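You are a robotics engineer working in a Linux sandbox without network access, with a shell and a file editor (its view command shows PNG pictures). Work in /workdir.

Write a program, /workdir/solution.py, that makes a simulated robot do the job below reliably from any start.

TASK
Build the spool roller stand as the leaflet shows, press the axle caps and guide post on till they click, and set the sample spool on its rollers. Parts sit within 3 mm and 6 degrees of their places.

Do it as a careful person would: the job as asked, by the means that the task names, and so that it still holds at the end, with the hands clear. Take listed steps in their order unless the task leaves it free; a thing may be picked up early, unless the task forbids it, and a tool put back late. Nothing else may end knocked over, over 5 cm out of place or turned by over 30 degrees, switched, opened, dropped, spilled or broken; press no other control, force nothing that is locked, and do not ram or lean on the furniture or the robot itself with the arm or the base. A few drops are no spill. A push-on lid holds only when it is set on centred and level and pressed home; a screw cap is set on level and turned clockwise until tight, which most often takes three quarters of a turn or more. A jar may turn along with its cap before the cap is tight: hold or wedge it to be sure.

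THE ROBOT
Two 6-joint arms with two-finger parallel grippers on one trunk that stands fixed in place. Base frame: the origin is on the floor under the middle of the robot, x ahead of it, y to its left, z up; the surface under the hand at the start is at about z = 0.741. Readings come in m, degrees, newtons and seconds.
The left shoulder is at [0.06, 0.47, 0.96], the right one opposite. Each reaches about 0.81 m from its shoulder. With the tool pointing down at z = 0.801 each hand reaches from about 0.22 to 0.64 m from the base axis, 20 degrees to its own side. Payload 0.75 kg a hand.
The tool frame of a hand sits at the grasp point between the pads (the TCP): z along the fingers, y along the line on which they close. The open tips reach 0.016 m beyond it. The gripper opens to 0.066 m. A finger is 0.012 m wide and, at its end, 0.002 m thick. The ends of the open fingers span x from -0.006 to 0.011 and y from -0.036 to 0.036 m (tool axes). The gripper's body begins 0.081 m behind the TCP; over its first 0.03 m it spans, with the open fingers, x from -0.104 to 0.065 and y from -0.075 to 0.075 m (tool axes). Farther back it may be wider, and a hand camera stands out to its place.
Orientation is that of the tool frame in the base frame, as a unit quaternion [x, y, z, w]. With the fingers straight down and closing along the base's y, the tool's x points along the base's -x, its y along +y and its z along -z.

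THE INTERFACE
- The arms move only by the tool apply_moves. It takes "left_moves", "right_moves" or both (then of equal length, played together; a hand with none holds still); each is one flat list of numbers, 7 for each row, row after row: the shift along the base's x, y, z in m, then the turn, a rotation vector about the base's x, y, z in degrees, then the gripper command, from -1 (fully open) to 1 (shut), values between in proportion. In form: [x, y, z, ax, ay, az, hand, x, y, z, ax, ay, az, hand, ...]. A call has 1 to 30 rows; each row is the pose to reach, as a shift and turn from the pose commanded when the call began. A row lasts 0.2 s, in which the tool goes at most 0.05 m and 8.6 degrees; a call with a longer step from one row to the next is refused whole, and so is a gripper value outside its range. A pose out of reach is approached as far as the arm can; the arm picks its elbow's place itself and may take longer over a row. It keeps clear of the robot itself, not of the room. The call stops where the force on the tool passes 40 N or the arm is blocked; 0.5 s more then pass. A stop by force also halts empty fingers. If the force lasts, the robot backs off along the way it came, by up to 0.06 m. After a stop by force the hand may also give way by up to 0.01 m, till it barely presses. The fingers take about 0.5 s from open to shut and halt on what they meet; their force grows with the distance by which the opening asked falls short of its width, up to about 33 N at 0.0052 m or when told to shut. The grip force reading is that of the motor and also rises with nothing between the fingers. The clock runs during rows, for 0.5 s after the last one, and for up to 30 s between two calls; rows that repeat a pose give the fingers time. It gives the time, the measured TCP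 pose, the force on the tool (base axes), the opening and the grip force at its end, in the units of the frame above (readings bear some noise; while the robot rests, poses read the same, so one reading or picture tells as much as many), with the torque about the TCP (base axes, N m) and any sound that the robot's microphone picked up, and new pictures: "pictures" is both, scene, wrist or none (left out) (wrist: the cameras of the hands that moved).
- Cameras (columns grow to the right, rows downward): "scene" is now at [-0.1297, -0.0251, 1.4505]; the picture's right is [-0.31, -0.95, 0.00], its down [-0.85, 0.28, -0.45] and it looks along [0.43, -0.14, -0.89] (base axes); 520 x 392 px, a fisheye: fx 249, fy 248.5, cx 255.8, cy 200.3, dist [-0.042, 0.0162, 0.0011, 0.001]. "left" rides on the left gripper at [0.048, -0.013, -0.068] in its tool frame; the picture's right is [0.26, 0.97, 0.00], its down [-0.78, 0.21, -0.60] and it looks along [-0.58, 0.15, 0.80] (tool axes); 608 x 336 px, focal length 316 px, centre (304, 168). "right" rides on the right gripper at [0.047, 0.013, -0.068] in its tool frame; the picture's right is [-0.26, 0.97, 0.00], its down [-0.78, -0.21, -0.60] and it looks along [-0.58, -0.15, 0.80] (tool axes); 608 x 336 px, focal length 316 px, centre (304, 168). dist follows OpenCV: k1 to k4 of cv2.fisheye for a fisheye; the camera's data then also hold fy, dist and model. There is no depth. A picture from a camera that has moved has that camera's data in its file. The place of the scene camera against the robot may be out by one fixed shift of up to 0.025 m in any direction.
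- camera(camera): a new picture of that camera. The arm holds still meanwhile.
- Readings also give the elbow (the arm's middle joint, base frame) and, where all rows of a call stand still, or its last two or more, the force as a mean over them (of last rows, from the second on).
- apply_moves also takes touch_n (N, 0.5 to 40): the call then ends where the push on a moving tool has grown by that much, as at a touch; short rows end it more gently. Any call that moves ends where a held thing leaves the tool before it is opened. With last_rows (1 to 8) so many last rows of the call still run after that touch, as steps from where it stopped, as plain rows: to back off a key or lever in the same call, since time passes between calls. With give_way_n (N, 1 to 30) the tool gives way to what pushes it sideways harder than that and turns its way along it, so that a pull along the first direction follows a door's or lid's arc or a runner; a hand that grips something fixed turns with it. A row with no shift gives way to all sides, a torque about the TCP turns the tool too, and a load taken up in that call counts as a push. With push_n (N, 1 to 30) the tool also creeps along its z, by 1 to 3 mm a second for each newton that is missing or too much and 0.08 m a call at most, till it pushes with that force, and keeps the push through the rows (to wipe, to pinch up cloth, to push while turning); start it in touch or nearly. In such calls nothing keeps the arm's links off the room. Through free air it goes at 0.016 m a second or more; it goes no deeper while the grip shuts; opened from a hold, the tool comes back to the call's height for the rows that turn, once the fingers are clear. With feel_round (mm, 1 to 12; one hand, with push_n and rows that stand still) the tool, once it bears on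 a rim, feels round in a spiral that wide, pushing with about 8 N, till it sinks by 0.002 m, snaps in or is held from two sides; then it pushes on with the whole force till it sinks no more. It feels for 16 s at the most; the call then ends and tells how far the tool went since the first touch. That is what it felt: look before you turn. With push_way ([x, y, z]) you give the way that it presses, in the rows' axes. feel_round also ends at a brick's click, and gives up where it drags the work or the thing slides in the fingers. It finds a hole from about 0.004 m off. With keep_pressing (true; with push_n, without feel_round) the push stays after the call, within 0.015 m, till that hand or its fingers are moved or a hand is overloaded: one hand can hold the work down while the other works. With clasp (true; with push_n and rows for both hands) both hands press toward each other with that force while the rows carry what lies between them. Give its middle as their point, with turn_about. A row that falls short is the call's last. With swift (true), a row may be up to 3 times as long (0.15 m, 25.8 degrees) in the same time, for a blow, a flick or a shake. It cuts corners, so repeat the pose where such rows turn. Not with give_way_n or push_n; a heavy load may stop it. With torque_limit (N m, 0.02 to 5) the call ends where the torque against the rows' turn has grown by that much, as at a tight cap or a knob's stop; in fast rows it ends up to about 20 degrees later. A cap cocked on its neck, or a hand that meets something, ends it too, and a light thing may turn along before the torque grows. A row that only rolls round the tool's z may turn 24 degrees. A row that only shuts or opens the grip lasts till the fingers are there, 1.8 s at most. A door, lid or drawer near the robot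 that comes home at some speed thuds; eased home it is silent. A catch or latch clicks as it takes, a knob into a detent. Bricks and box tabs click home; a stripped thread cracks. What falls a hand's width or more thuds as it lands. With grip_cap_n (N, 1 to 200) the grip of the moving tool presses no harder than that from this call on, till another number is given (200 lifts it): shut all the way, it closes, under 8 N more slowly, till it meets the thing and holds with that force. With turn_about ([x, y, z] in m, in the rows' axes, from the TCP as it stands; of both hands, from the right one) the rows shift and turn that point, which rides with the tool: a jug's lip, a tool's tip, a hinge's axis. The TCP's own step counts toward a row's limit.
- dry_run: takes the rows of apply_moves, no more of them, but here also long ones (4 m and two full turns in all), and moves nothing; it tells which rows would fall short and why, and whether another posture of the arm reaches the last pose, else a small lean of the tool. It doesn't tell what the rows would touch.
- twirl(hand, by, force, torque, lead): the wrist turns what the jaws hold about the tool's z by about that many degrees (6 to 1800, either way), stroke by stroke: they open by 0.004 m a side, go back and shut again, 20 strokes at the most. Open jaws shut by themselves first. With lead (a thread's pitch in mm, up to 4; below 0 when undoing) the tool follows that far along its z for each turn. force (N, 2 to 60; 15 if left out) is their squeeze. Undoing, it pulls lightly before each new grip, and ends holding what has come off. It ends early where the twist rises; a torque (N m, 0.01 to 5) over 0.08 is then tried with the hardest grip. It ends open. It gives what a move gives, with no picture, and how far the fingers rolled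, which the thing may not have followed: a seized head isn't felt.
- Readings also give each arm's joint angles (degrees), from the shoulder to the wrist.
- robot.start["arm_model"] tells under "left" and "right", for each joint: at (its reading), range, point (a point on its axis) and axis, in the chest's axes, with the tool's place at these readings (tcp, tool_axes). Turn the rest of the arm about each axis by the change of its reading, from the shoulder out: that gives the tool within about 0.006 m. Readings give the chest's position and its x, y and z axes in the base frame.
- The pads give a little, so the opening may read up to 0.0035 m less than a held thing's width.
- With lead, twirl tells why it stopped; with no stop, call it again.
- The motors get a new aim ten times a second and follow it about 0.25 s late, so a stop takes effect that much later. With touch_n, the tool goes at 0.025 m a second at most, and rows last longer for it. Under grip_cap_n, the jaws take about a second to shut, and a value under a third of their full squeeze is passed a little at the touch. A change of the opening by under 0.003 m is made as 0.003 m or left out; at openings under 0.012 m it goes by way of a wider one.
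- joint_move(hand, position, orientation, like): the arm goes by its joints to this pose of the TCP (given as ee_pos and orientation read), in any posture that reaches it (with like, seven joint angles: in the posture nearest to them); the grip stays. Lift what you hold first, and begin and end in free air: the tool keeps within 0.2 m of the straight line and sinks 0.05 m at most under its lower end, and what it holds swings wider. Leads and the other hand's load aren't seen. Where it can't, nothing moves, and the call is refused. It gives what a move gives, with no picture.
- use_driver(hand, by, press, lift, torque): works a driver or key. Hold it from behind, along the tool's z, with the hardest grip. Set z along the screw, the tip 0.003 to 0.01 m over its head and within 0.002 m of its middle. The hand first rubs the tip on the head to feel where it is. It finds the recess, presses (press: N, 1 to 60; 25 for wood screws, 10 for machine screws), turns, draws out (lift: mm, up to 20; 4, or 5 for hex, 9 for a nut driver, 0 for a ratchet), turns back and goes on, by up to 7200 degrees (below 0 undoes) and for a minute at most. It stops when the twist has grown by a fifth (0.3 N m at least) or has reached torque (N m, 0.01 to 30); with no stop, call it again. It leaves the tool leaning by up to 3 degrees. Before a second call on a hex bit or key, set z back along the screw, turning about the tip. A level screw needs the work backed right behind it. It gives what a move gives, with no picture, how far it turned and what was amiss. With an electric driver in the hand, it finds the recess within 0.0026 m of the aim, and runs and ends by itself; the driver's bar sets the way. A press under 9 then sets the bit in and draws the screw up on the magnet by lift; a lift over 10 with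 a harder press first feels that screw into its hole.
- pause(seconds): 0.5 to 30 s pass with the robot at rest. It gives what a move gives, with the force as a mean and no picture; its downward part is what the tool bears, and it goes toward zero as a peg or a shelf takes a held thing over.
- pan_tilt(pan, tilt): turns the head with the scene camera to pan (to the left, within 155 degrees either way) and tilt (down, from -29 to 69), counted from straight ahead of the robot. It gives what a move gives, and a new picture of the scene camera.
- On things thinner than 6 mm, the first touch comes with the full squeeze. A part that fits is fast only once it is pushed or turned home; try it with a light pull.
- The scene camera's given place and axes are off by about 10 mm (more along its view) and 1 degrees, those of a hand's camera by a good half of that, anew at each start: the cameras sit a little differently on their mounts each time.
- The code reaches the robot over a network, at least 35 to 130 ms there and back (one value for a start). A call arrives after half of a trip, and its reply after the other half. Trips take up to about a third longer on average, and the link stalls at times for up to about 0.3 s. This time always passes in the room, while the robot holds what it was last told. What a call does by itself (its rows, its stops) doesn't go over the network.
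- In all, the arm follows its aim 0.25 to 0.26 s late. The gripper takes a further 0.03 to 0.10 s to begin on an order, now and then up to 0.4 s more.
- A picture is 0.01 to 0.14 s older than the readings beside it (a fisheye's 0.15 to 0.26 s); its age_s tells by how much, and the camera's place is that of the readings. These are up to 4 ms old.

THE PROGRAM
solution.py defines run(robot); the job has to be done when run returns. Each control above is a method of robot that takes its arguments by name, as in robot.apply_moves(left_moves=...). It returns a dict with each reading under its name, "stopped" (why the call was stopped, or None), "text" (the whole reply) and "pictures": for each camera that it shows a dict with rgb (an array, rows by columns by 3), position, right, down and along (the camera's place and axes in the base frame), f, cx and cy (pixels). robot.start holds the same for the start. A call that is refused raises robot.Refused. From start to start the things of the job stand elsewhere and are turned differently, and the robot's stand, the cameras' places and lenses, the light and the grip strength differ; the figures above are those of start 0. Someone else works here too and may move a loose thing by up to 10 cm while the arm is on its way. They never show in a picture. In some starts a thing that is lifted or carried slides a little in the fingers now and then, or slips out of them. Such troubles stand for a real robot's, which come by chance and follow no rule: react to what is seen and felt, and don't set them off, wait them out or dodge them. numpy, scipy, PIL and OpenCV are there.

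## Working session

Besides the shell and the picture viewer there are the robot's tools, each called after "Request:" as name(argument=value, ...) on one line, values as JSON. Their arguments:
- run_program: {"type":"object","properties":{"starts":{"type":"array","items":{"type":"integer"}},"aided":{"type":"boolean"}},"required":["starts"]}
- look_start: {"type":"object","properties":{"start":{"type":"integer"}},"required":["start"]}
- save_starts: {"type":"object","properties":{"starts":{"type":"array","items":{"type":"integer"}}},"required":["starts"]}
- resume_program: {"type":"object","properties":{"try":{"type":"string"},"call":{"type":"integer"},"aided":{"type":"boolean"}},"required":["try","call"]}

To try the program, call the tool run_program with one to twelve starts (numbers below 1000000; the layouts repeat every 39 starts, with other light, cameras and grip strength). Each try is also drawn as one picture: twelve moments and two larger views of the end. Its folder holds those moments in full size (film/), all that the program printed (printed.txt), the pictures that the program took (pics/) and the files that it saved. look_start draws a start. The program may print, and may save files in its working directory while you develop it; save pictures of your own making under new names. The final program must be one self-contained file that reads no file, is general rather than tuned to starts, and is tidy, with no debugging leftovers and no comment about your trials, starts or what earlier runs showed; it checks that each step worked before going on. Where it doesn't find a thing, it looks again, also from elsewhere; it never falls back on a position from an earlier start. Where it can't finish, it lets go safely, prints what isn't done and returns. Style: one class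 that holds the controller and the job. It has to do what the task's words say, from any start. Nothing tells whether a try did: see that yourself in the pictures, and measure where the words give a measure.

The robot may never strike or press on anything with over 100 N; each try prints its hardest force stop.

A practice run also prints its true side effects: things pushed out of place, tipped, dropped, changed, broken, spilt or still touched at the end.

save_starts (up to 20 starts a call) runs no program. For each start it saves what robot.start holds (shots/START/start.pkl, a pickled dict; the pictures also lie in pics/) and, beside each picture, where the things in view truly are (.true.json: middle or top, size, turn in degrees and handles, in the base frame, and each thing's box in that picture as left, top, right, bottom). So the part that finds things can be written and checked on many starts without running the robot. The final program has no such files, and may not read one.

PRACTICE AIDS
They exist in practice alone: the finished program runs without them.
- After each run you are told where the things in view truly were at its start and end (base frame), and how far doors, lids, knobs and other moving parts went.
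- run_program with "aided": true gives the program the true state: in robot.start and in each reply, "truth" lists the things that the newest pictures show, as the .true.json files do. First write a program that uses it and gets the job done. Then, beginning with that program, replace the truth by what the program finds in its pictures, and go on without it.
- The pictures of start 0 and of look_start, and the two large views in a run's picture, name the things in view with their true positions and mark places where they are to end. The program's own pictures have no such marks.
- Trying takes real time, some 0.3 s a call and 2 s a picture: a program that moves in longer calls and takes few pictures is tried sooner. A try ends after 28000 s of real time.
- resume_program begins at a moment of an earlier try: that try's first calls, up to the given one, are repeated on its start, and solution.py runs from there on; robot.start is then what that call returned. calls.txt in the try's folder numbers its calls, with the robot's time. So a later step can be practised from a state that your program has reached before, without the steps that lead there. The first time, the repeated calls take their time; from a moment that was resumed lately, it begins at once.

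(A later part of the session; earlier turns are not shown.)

View /workdir/v/a.png

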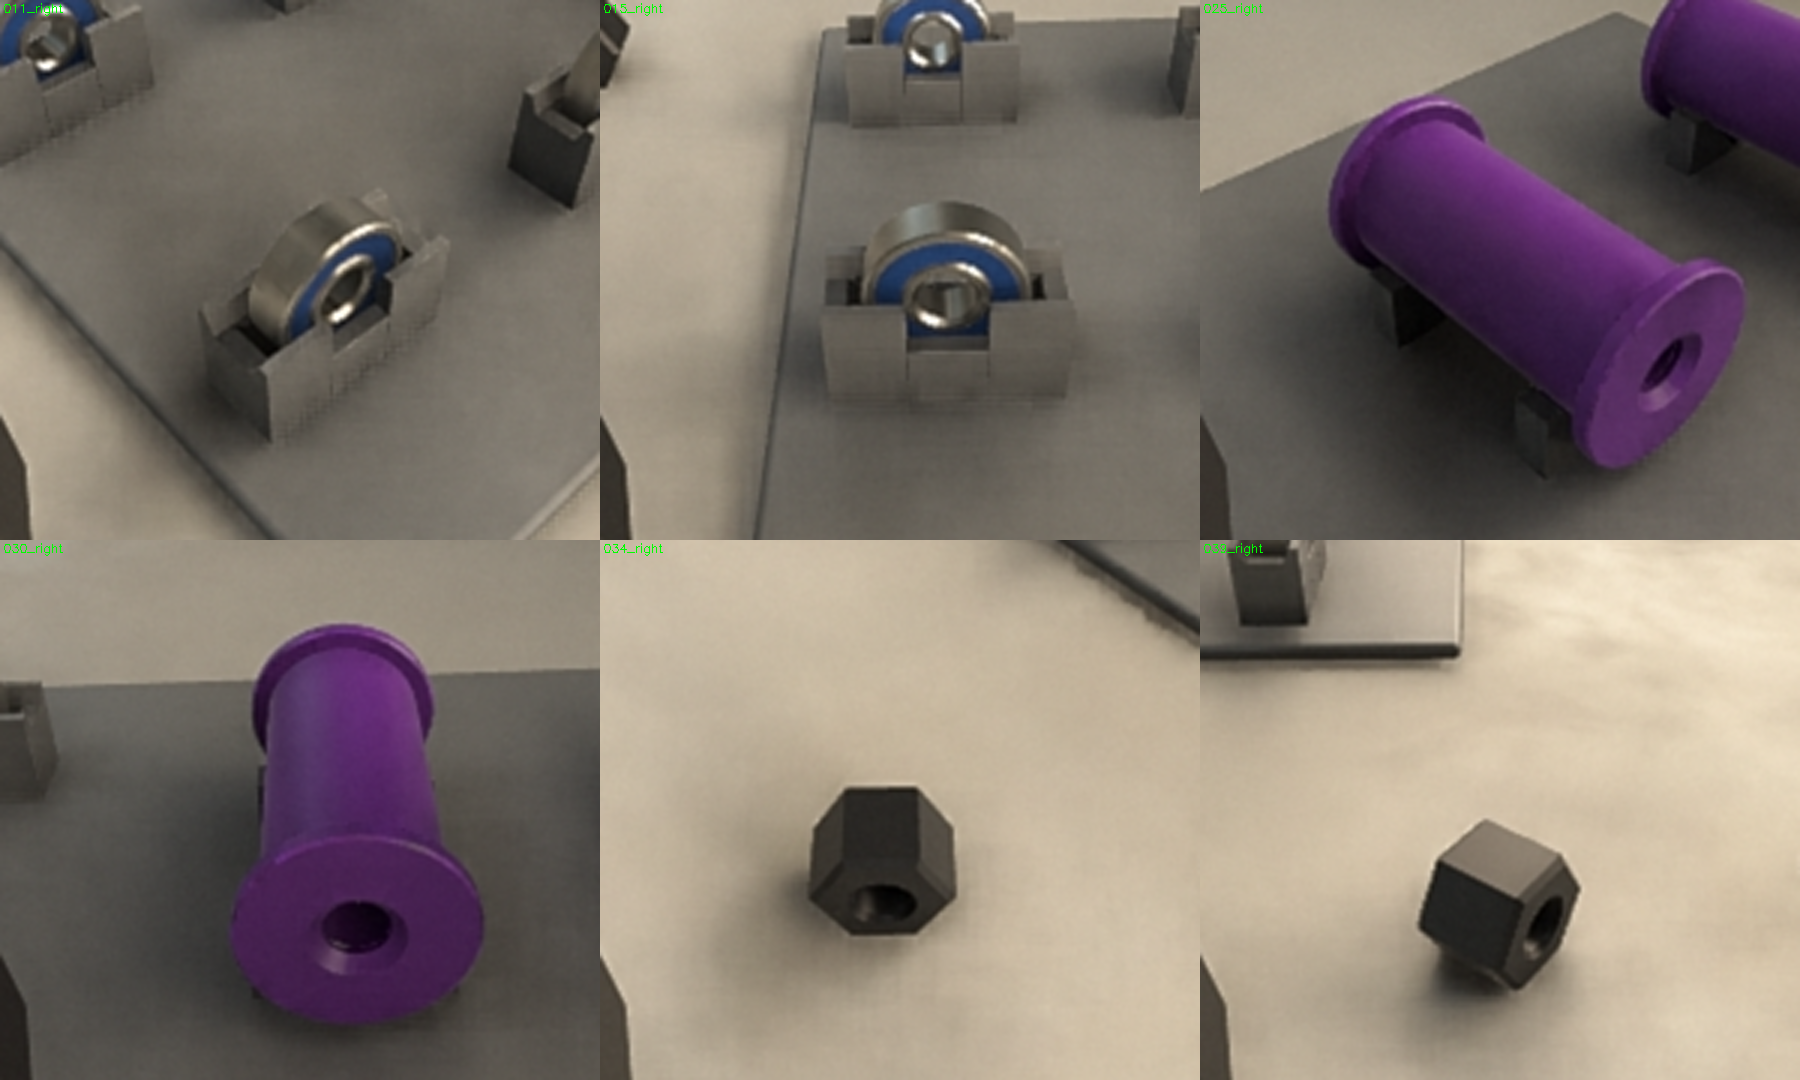

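View /workdir/v/b.png

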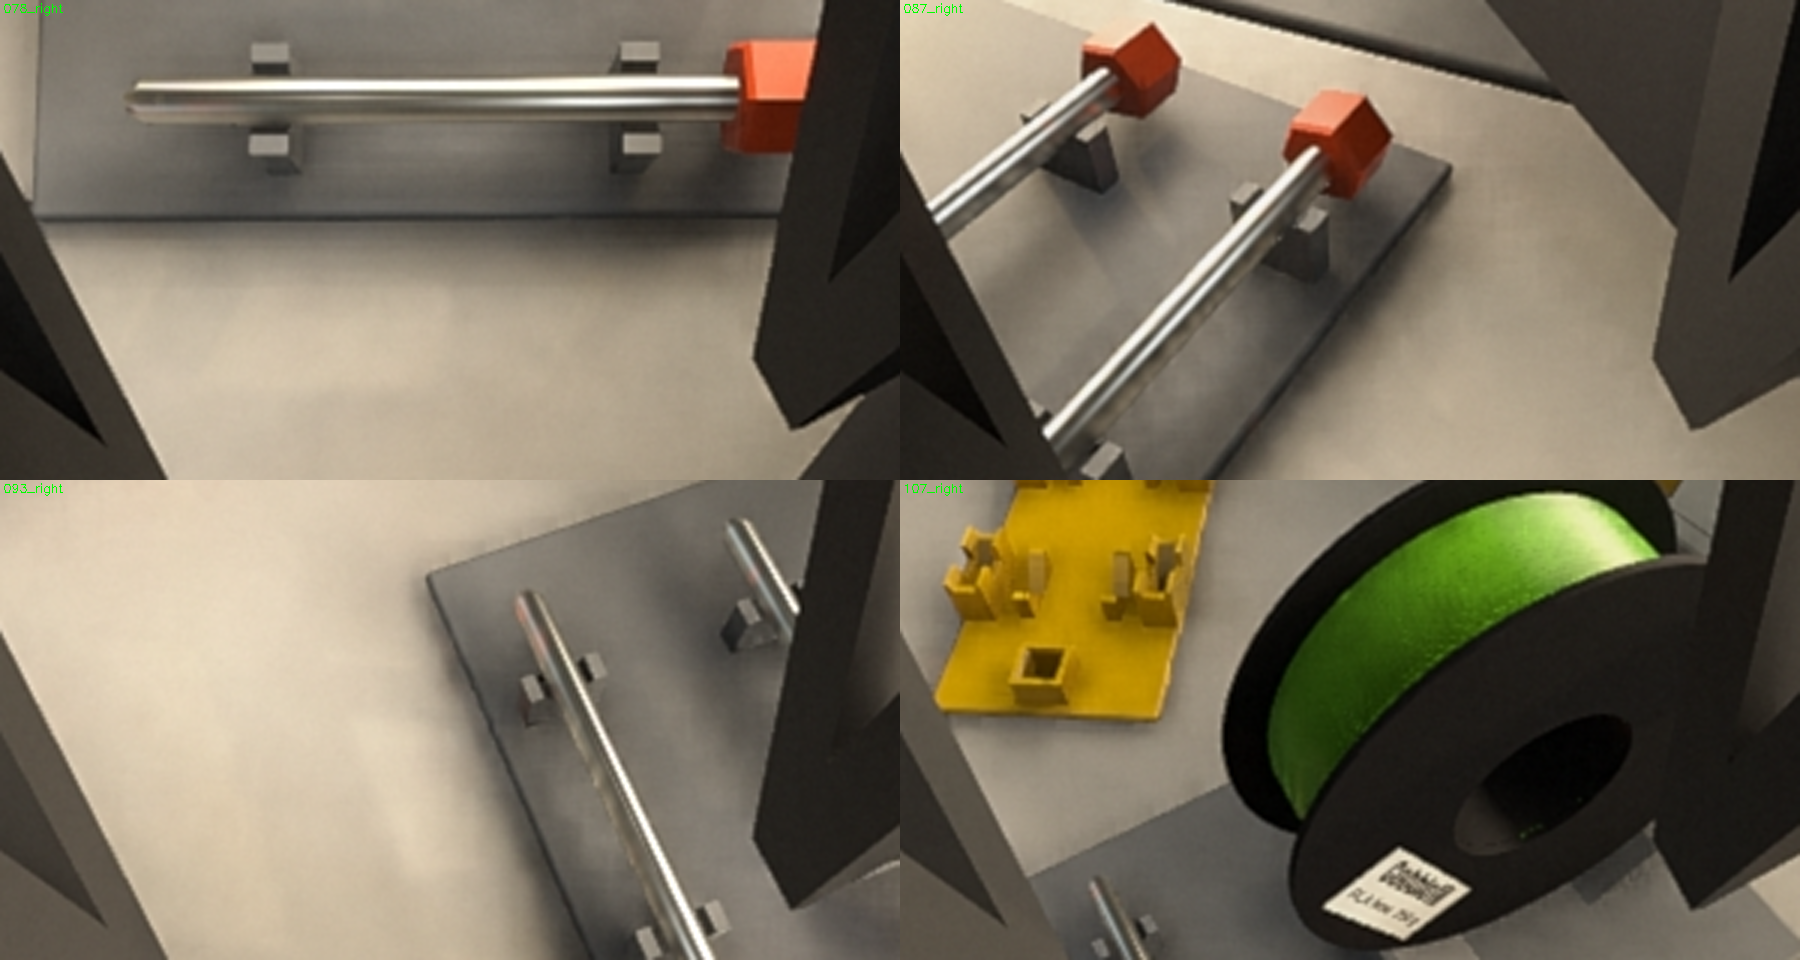

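```bash
cd /workdir && cat > tools/mkviews.py <<'E'
exec(open('/workdir/tools/dev.py').read()+open('/workdir/tools/models_dev.py').read())
from scipy.optimize import least_squares
sys.path.insert(0,'/workdir/tools'); from lay import things
obs=pickle.load(open('/tmp/cal.pkl','rb')); V=[]
for o in obs:
    o.view.camera=o.guess@inv(o.T)@o.view.camera; V.append((o.view,things(int(o.f.split('start')[1].split('/')[0]))))
S=obs[0].shape; h='right'; R=[{**l[3],**l[2]} for l in pickle.load(open('/workdir/runs/008_start176/log.pkl','rb'))]; M=mount(h,R[:8]); B=pose([0.472,-0.408,0.7303],Z*-84*DEG); O=[]
for r in R:
    v=hview(h,r,M); O.append((read_joints(h,r),fit([(v,S)],search(v,S,'yellow',[B],50).pose,certainty(20,20,20,4,4,4)).pose))
x=least_squares(lambda x:np.r_[np.ravel([gap(B,forward(h,q+x*DEG)@inv(forward(h,q))@T)/U/[.4,.4,.4,.2,.2,.2] for q,T in O]),x/2],np.zeros(6),loss='soft_l1').x; print(x)
for l in pickle.load(open('/workdir/runs/009_start176/log.pkl','rb')):
    r={**l[3],**l[2]}; v=hview(h,r,M); v.camera=forward(h,read_joints(h,r)+x*DEG)@M; V.append((v,things(176)))
pickle.dump(V,open('/tmp/views.pkl','wb'))
E
python tools/mkviews.py; cat > tools/fit_parts.py <<'E'
exec(open('/workdir/tools/dev.py').read()+open('/workdir/tools/models_dev.py').read())
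V=pickle.load(open('/tmp/views.pkl','rb'))
def cyl(r,a,b,r2=None,n=24): return prism(0,a,b,polygon(r,n),polygon(r2 or r,n))
def ring(r0,r1,a,b,n=12):
    i,o=polygon(r0,n),polygon(r1,n); return [prism(0,a,b,[i[k-1],o[k-1],o[k],i[k]]) for k in range(n)]
def brack(g):
    S=[box(-g.W,g.W,-g.L,g.L,g.b0,g.t)];St=[];P=[]
    for y in (-105,-40):
        for s in (1,-1): S+=[v+[s*36,y,0] for v in pocket(g)]; St.append(cyl(g.br,-g.bw,g.bw)+[s*36,y,g.bz])
    for y in (30,100):
        P+=[v+[0,y,g.rz] for v in (cyl(12.5,-25,25),cyl(15,25,28),cyl(15,-28,-25))]
        for s in (1,-1): S+=[v+[s*g.cx,y,0] for v in cradle(g)]
    return dict(grey=S,steel=St,purple=P)
def axle(g): return dict(orange=[cyl(g.hr,g.h0,g.h1,n=6)],steel=[cyl(g.r,g.c,g.h0,n=16),cyl(g.rt,g.tip,g.c,g.r,n=16)])
def arack(g):
    S=[box(-g.W,g.W,-g.L,g.L,g.b0,g.t)]
    for y in (-108,-55):
        for x in (g.xa,g.xb): S+=[v+[x,y,0] for v in cradle(g)]
    A=axle(Record(**Mo['axle'][2]))
    return dict(grey=S,unseen=[cyl(70,-22.5,22.5)+[0,53.3,74]],**{k:[v+[g.ax,y,g.az] for v in A[k] for y in (-108,-55)] for k in A})
Mo=dict(
 brack=('bearing rack',brack,dict(W=75.,L=130.,b0=.5,t=4.,pl=16.2,wi=3.9,wo=6.85,wt=5.25,hc=17.5,H=21.,nw=5.5,nh=13.7,eh=17.7,el=13.25,vz=4.5,cx=17.,cw=3.,cl=14.,ch=15.,ce=11.,cv=4.5,br=11.,bw=3.5,bz=20.,rz=22.),0,0),
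 roller=('flanged roller',lambda g:dict(purple=[cyl(g.r,-g.a,g.a),cyl(g.R,g.a,g.b),cyl(g.R,-g.b,-g.a)]),dict(r=12.5,R=15.,a=25.,b=28.),90,1),
 cap=('black axle cap',lambda g:dict(black=[cyl(g.r,-g.a,g.a,n=6),cyl(g.r,g.a,g.b,g.r2,6),cyl(g.r,-g.a,-g.b,g.r2,6)]),dict(r=9.8,a=6.,b=7.,r2=8.7),0,1),
 post=('filament guide post',lambda g:dict(orange=[box(-g.a,g.a,-g.b,g.b,g.z0,g.zc),prism(1,-g.c,g.c,polygon(g.r))+[0,0,g.zc]]),dict(a=6.,b=6.,c=6.01,z0=-33.5,zc=23.5,r=10.),0,1),
 axle=('steel axle',axle,dict(hr=9.8,h0=42.,h1=56.,r=3.9,c=-54.,rt=2.,tip=-56.),-88.2,1),
 arack=('axle rack',arack,dict(W=75.,L=125.,b0=.5,t=4.,xa=-30.,xb=30.,cw=3.,cl=9.5,ch=19.,ce=6.5,cv=12.5,ax=3.,az=18.),0,0),
 spool=('small sample spool',lambda g:dict(black=[cyl(g.R,g.a,g.b,n=48),cyl(g.R,-g.b,-g.a,n=48)],green=[cyl(g.r,-g.a,g.a,n=48)]),dict(R=70.,r=62.,a=20.,b=22.5),-90,1))
ims=[]
for k in sys.argv[1:]:
    name,build,par,dy,mid=Mo[k]; S=make_shape(2,**build(Record(**par))); obs=[]
    for v,tr in V:
        for t in tr:
            if t['name']!=name: continue
            T=pose([*t['centre'][:2],t['centre'][2] if mid else t['foot_top_z'][0]],Z*(t['yaw']+dy)*DEG)
            if unobstructed(v,apply(T,S.points)).mean()<(.4 if 'rack' in k or k=='spool' else .9): continue
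            pr=certainty(2,2,1,.5,.5,1.5); f=fit([(v,S)],T,pr,(6,4,3))
            if f.support>.5: obs.append(Record(view=v,T=f.pose,guess=T,prior=pr,d=norm(T[:3,3]-v.camera[:3,3])))
    obs.sort(key=lambda o:o.d); obs=obs[:24]
    print(k,len(obs),end=' '); fit_model(build,2 if 'rack' in k else 1,par,list(par),obs,(3,3,2,2,2,1.5,1.5),3)
    E=np.array([twist(inv(o.guess)@o.T)/U for o in obs]); print('  ',E.mean(0),E.std(0))
    ims+=[draw(o.view,[(o.shape,o.T)],2 if 'rack' in k or k=='spool' else 3,(600,450)) for o in obs[:2 if 'rack' in k else 1]]
mont(ims,3)
E
python tools/fit_parts.py brack arack roller cap post axle spool
```

```text
[-0.02  0.42 -0.67 -0.19  1.08  1.08]
brack 24 median 0.18 15457 W=75.41 L=130.26 b0=1.98 t=2.15 pl=16.31 wi=4.00 wo=6.91 wt=5.20 hc=16.78 H=20.71 nw=5.40 nh=14.11 eh=17.32 el=13.19 vz=4.50 cx=17.05 cw=3.04 cl=14.00 ch=15.60 ce=10.86 cv=5.43 br=10.91 bw=3.70 bz=19.29 rz=21.28
   [-0.16 -0.53  0.19  0.1   0.2   0.15] [0.73 0.77 0.56 0.14 0.22 0.13]
arack 14 median 0.16 7194 W=75.97 L=125.19 b0=2.50 t=2.60 xa=-30.54 xb=29.69 cw=2.91 cl=9.03 ch=19.22 ce=5.99 cv=12.82 ax=2.80 az=18.24
   [ 0.08  0.48  0.04  0.19 -0.25 -0.42] [1.39 1.14 1.04 0.13 0.41 0.83]
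roller 24 median 0.2 6099 r=11.86 R=14.72 a=25.15 b=27.77
   [-0.45 -0.26  0.12 -0.    0.09  0.28] [0.71 0.89 0.37 0.03 0.15 0.18]
cap 24 median 0.15 4718 r=9.85 a=6.16 b=6.93 r2=8.89
   [ 0.28 -0.05  0.29 -0.02  0.07 -0.11] [0.87 1.79 0.37 0.08 0.11 0.41]
post 24 median 0.15 4707 a=5.94 b=5.95 c=5.82 z0=-32.62 zc=23.36 r=9.85
   [ 0.15 -0.16  0.01  0.07  0.09  0.03] [0.51 1.44 0.43 0.28 0.22 0.54]
axle 8 median 0.33 2348 hr=9.58 h0=43.06 h1=56.29 r=3.56 c=-51.65 rt=1.52 tip=-54.95
   [0.7  1.47 0.5  0.03 0.03 0.18] [1.36 0.39 0.63 0.04 0.34 0.19]
spool 5 median 0.12 2134 R=69.96 r=60.83 a=21.10 b=21.16
   [-0.02  0.95  0.41  0.    0.17  0.74] [1.27 1.13 0.28 0.04 0.21 0.09]
```

View /workdir/v/a.png

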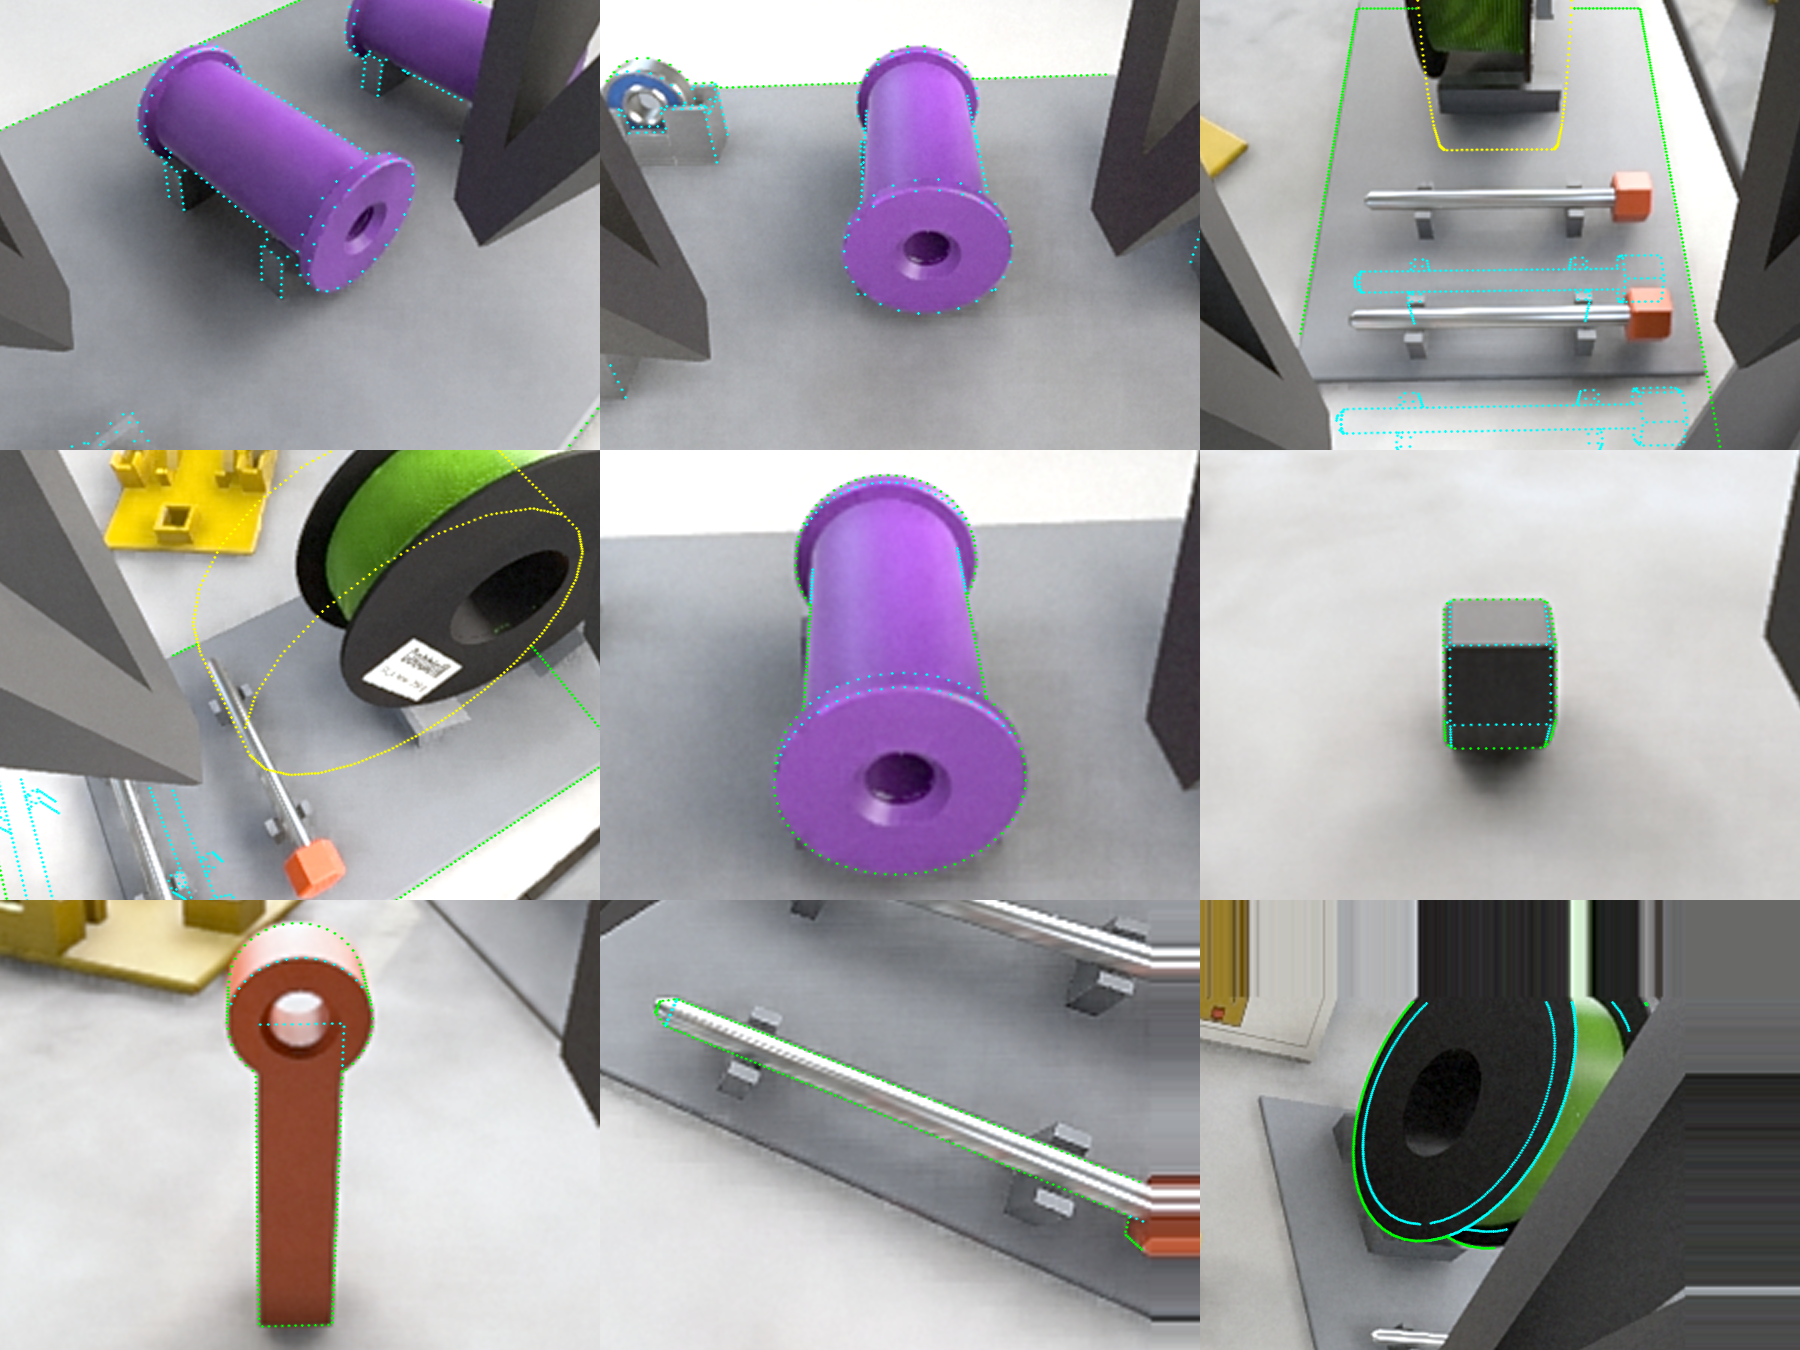

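```bash
cd /workdir && cat > /tmp/t.py <<'E'
import sys; sys.path.insert(0,'tools')
from lay import things
exec(open('/workdir/tools/dev.py').read())
ims=[]
for s in range(39):
    im=np.full((190,230,3),255,np.uint8); px=lambda P:np.round(np.c_[115-P[:,1]*180,185-P[:,0]*180]).astype(np.int32)
    for t in things(s):
        if 'size' not in t: cv2.circle(im,tuple(px(np.array([t['centre']]))[0]),14,(200,100,0),1); continue
        a,b=np.array(t['size'][:2] if t['tilt']<45 else t['size'][1:])/2
        P=apply(pose(t['centre'],Z*t['yaw']*DEG),[[a,b,0],[-a,b,0],[-a,-b,0],[a,-b,0]])
        cv2.polylines(im,[px(P)],True,{'roller stand base':(0,180,220),'filament guide post':(0,0,255),'roller stand leaflet':(255,0,255)}.get(t['name'],(0,0,0)))
    for h in HANDS: cv2.circle(im,tuple(px(SHOULDER[h][None])[0]),int(.58*180),(200,200,200))
    cv2.putText(im,str(s),(3,12),0,.4,(0,0,0)); ims.append(im)
mont(ims,8)
E
python /tmp/t.py
```

```text
(no output)
```

View /workdir/v/a.png

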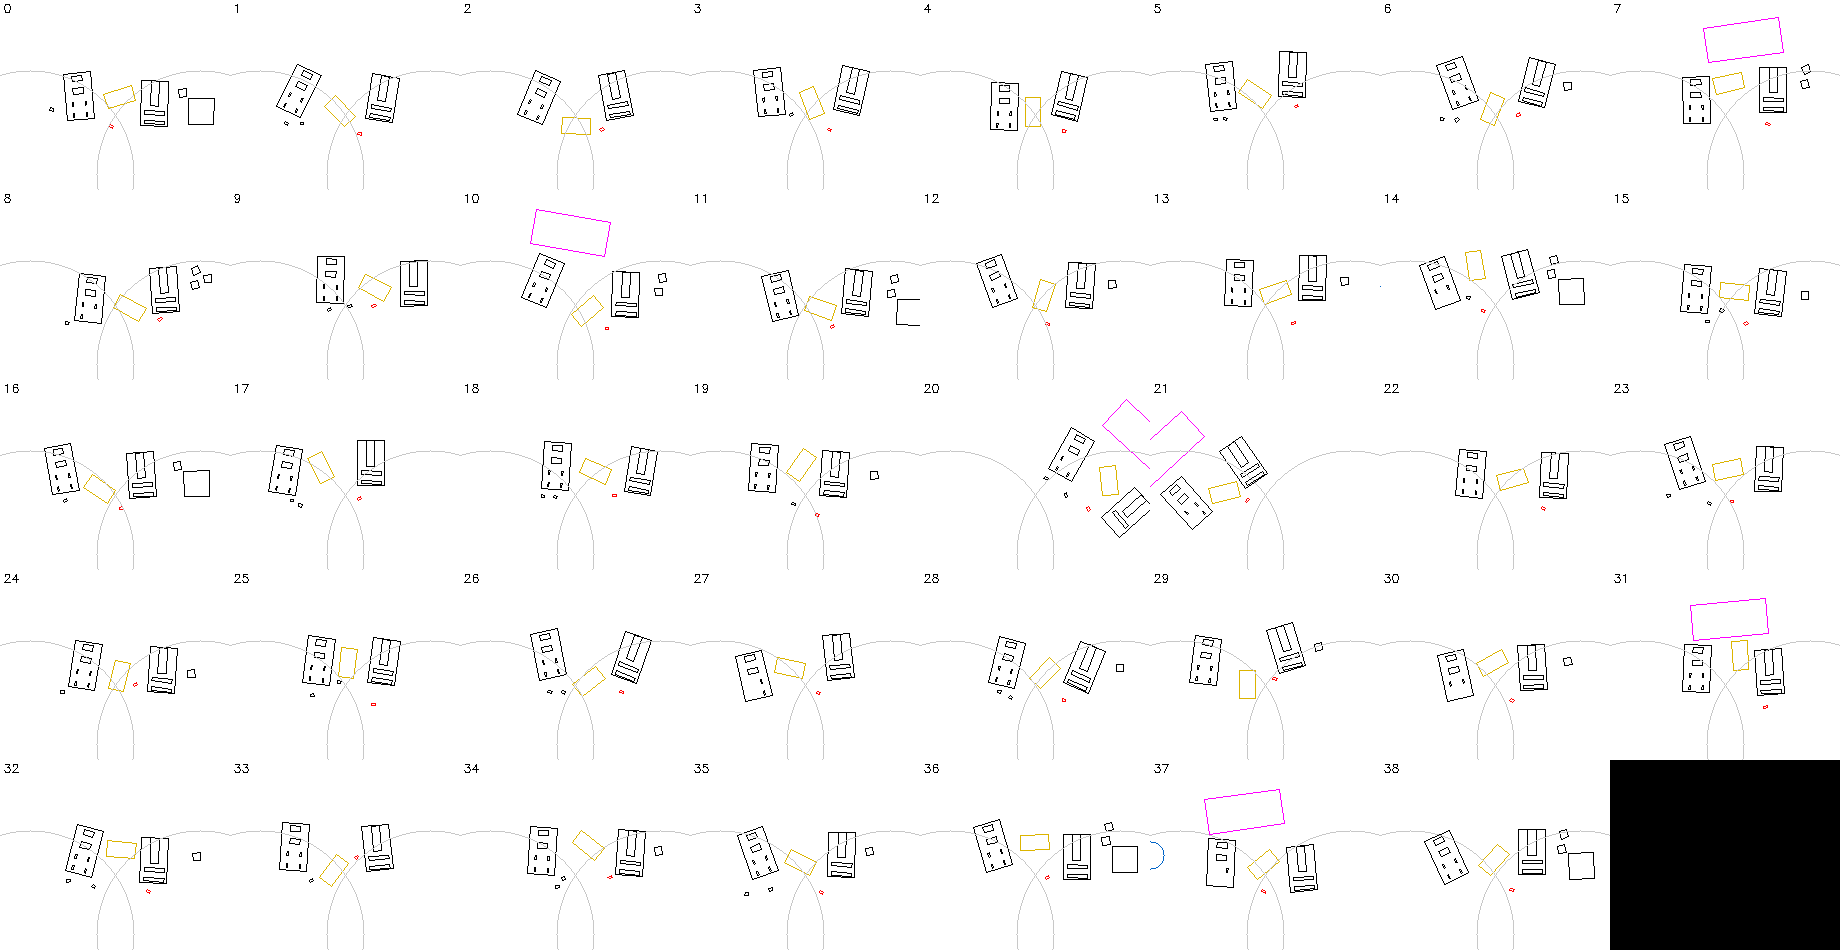

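```bash
cd /workdir && ls . src tools && cat src/10_head.py src/20_arm.py src/30_solids.py
```

```text
.:
pics
runs
shots
solution.py
src
start0
tools
v

src:
10_head.py
20_arm.py
30_solids.py
50_vision.py

tools:
an1.py
an2.py
an3.py
an4.py
an5.py
an6.py
crop.py
dev.py
e1.py
e2.py
e3.py
e4.py
exlib.py
fit_finger.py
fit_parts.py
fitbase.py
lay.py
lay2.py
mini.py
mkviews.py
mock.py
models_dev.py
mont.py
vis0.py
"""Builds the spool roller stand with two arms.

The hand cameras fit solid models of the parts to their pictures, so every grasp and every
insertion is aimed by what the hand sees, not by what its motors read. Lengths are in metres and
angles in radians; the solid models are written in millimetres.
"""
from itertools import product
from types import SimpleNamespace as Record

import cv2
import numpy as np
from numpy.linalg import inv, norm
from scipy.spatial.transform import Rotation

MM = 0.001
DEG = np.pi / 180
X, Y, Z = np.eye(3)
HANDS = ('left', 'right')


# ---------------------------------------------------------------- poses

def pose(shift=(0, 0, 0), turn=(0, 0, 0)):
    """The 4 x 4 matrix of a rotation vector followed by a shift."""
    T = np.eye(4)
    T[:3, :3] = cv2.Rodrigues(np.array(turn, float))[0]
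    T[:3, 3] = shift
    return T


def nudge(step):
    """The pose of six numbers: a shift and a rotation vector."""
    return pose(step[:3], step[3:])


def twist(T):
    """The shift and rotation vector of a pose."""
    return np.r_[T[:3, 3], Rotation.from_matrix(T[:3, :3]).as_rotvec()]


def apply(T, points):
    return np.asarray(points) @ T[:3, :3].T + T[:3, 3]


def gap(A, B):
    """Shift and turn that lead from pose A to pose B, in the axes that both are given in."""
    return np.r_[B[:3, 3] - A[:3, 3], twist(B @ inv(A))[3:]]


def moved(T, step):
    """Pose T shifted, and turned about its own origin, in the axes that it is given in."""
    result = pose(turn=step[3:]) @ T
    result[:3, 3] = T[:3, 3] + step[:3]
    return result


def unit(v):
    return v / (norm(v, axis=-1, keepdims=True) + 1e-12)


# ---------------------------------------------------------------- the arms

SHOULDER = {'left': np.array([0.06, 0.47, 0.96]), 'right': np.array([0.06, -0.47, 0.96])}
LINKS = np.array([[0, 0, 0], [0, 0, 0], [0.05955, 0, 0.3], [0, 0, 0.3], [0, 0, 0], [0, 0, 0]])
AXES = np.array([Z, Y, Y, Z, Y, Z])
TOOL_LENGTH = 0.19974
JOINT_SIGNS = {'left': np.array([-1, 1, 1, -1, 1, -1]), 'right': np.ones(6)}
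JOINT_LOW = np.radians([-120, -80, 30, -130, 14, -168])
JOINT_HIGH = np.radians([120, 66, 165, 130, 122, 168])


def chain(side, q):
    """The frames of the six joints and of the tool."""
    frames, T = [], pose(SHOULDER[side])
    for link, axis, angle in zip(LINKS, AXES, q):
        T = T @ pose(link, axis * angle)
        frames.append(T)
    return np.array(frames + [T @ pose(Z * TOOL_LENGTH)])


def forward(side, q):
    return chain(side, q)[6]


def jacobian(side, q):
    frames = chain(side, q)
    axes = np.einsum('jab,jb->ja', frames[:6, :3, :3], AXES)
    return np.hstack([np.cross(axes, frames[6, :3, 3] - frames[:6, :3, 3]), axes]).T


def inverse(side, T):
    """Joint angles, elbow up and wrist unflipped, for a tool pose or an array of them."""
    wrist = T[..., :3, 3] - TOOL_LENGTH * T[..., :3, 2] - SHOULDER[side]
    upper, lower, span = norm(LINKS[2]), norm(LINKS[3]), norm(wrist, axis=-1)
    crook = np.arctan2(LINKS[2, 0], LINKS[2, 2])
    waist = np.arctan2(wrist[..., 1], wrist[..., 0])
    shoulder = np.arccos(wrist[..., 2] / span) - crook - np.arccos(
        np.clip((span ** 2 + upper ** 2 - lower ** 2) / (2 * span * upper), -1, 1))
    elbow = crook + np.arccos(np.clip((span ** 2 - upper ** 2 - lower ** 2) / (2 * upper * lower), -1, 1))
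    forearm = Rotation.from_euler('ZY', np.stack([waist, shoulder + elbow], -1).reshape(-1, 2))
    R = forearm.inv().as_matrix().reshape(T.shape[:-2] + (3, 3)) @ T[..., :3, :3]
    return np.stack([waist, shoulder, elbow, np.arctan2(R[..., 1, 2], R[..., 0, 2]),
                     np.arccos(np.clip(R[..., 2, 2], -1, 1)), np.arctan2(R[..., 2, 1], -R[..., 2, 0])], -1)


def leeway(q):
    """How far the joints are from the nearest end of their working range; negative beyond it."""
    return np.minimum(q - JOINT_LOW, JOINT_HIGH - q).min(-1)


def read_joints(side, reply):
    """The joint readings, sharpened by the finer reading of the tool's pose."""
    q = np.radians(np.delete(reply[side + '_joint angles'], 2)) * JOINT_SIGNS[side]
    tool = pose(reply[side + '_ee_pos'], Rotation.from_quat(reply[side + '_orientation']).as_rotvec())
    weight = np.repeat([1 / (0.07 * MM), 1 / (0.05 * DEG)], 3)
    rows = np.vstack([jacobian(side, q) * weight[:, None], np.eye(6) / (0.035 * DEG)])
    misfit = np.r_[gap(forward(side, q), tool) * weight, np.zeros(6)]
    return q + np.linalg.lstsq(rows, misfit, rcond=None)[0]


# ---------------------------------------------------------------- solid models

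def prism(axis, low, high, outline, far_outline=None):
    """A convex solid between two outlines across an axis, as its two rings of corners."""
    rings = (low, outline), (high, outline if far_outline is None else far_outline)
    return np.vstack([np.insert(np.array(ring, float), axis, at, axis=1) for at, ring in rings])


def rectangle(a0, a1, b0, b1):
    return [(a0, b0), (a1, b0), (a1, b1), (a0, b1)]


def box(x0, x1, y0, y1, z0, z1):
    return prism(2, z0, z1, rectangle(x0, x1, y0, y1))


def polygon(radius, corners=24):
    angles = np.arange(corners) * 2 * np.pi / corners
    return radius * np.c_[np.cos(angles), np.sin(angles)]


def make_shape(spacing, **solids_by_colour):
    """The union of convex solids: their bounding planes, and points along the edges that lie bare."""
    solids, colours, planes, edges = [], [], [], []
    for colour, group in solids_by_colour.items():
        for corners in group:
            corners, n = corners * MM, len(corners) // 2
            ring = np.arange(n)
            after = (ring + 1) % n
            a, b, c = corners[np.vstack([np.c_[ring, after, after + n], ring[:3] * n // 3, ring[:3] * n // 3 + n]).T]
            normals = unit(np.cross(unit(b - a), unit(c - a)))
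            normals *= np.sign(((a - corners.mean(0)) * normals).sum(1))[:, None]
            for i, j in zip(ring, after):
                for start, end, face in (i, i + n, ring[i - 1]), (i, j, n), (i + n, j + n, n + 1):
                    run = corners[end] - corners[start]
                    count = max(1, int(norm(run) / (spacing * MM)))
                    edges += [np.r_[corners[start] + run * (k + 0.5) / count, unit(run), normals[i], normals[face],
                                    len(solids)] for k in range(count)]
            planes.append(np.c_[normals, -(normals * a).sum(1)])
            solids.append(corners)
            colours.append(colour)
    shape = Record(solids=solids, colours=np.array(colours), planes=np.vstack(planes).astype(np.float32),
                   starts=np.cumsum([0] + [len(p) for p in planes[:-1]]), corners=np.vstack(solids))
    shape.radius = norm(shape.corners, axis=1).max()
    points, runs, one, other, solid = np.split(np.array(edges), [3, 6, 9, 12], axis=1)
    bare = np.ones(len(points), bool)
    for face, beyond in (one, other), (other, one):
        outward = unit(beyond - face * (face * beyond).sum(1, keepdims=True))
        bare &= distance(shape, points + 0.1 * MM * outward - 0.002 * MM * face) > 0
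    shape.points, shape.runs, shape.faces = points[bare], runs[bare], np.array([one[bare], other[bare]])
    shape.paint = shape.colours[solid[bare, 0].astype(int)]
    return shape


def distance(shape, points):
    """About how far points lie outside a shape; negative inside."""
    heights = points.astype(np.float32) @ shape.planes[:, :3].T + shape.planes[:, 3]
    return np.maximum.reduceat(heights, shape.starts, axis=-1).min(-1)


def cast(shape, eye, points):
    """The share of the way from the eye to each point at which the ray enters the shape, or infinity."""
    slopes = (points - eye).astype(np.float32) @ shape.planes[:, :3].T
    slopes[slopes == 0] = 1e-12
    shares = -(shape.planes[:, :3] @ eye + shape.planes[:, 3] + 0.02 * MM).astype(np.float32) / slopes
    enter = np.maximum.reduceat(np.where(slopes < 0, shares, 0), shape.starts, axis=1)
    leave = np.minimum.reduceat(np.where(slopes > 0, shares, np.inf), shape.starts, axis=1)
    return np.where(enter < leave, enter, np.inf).min(1)
```

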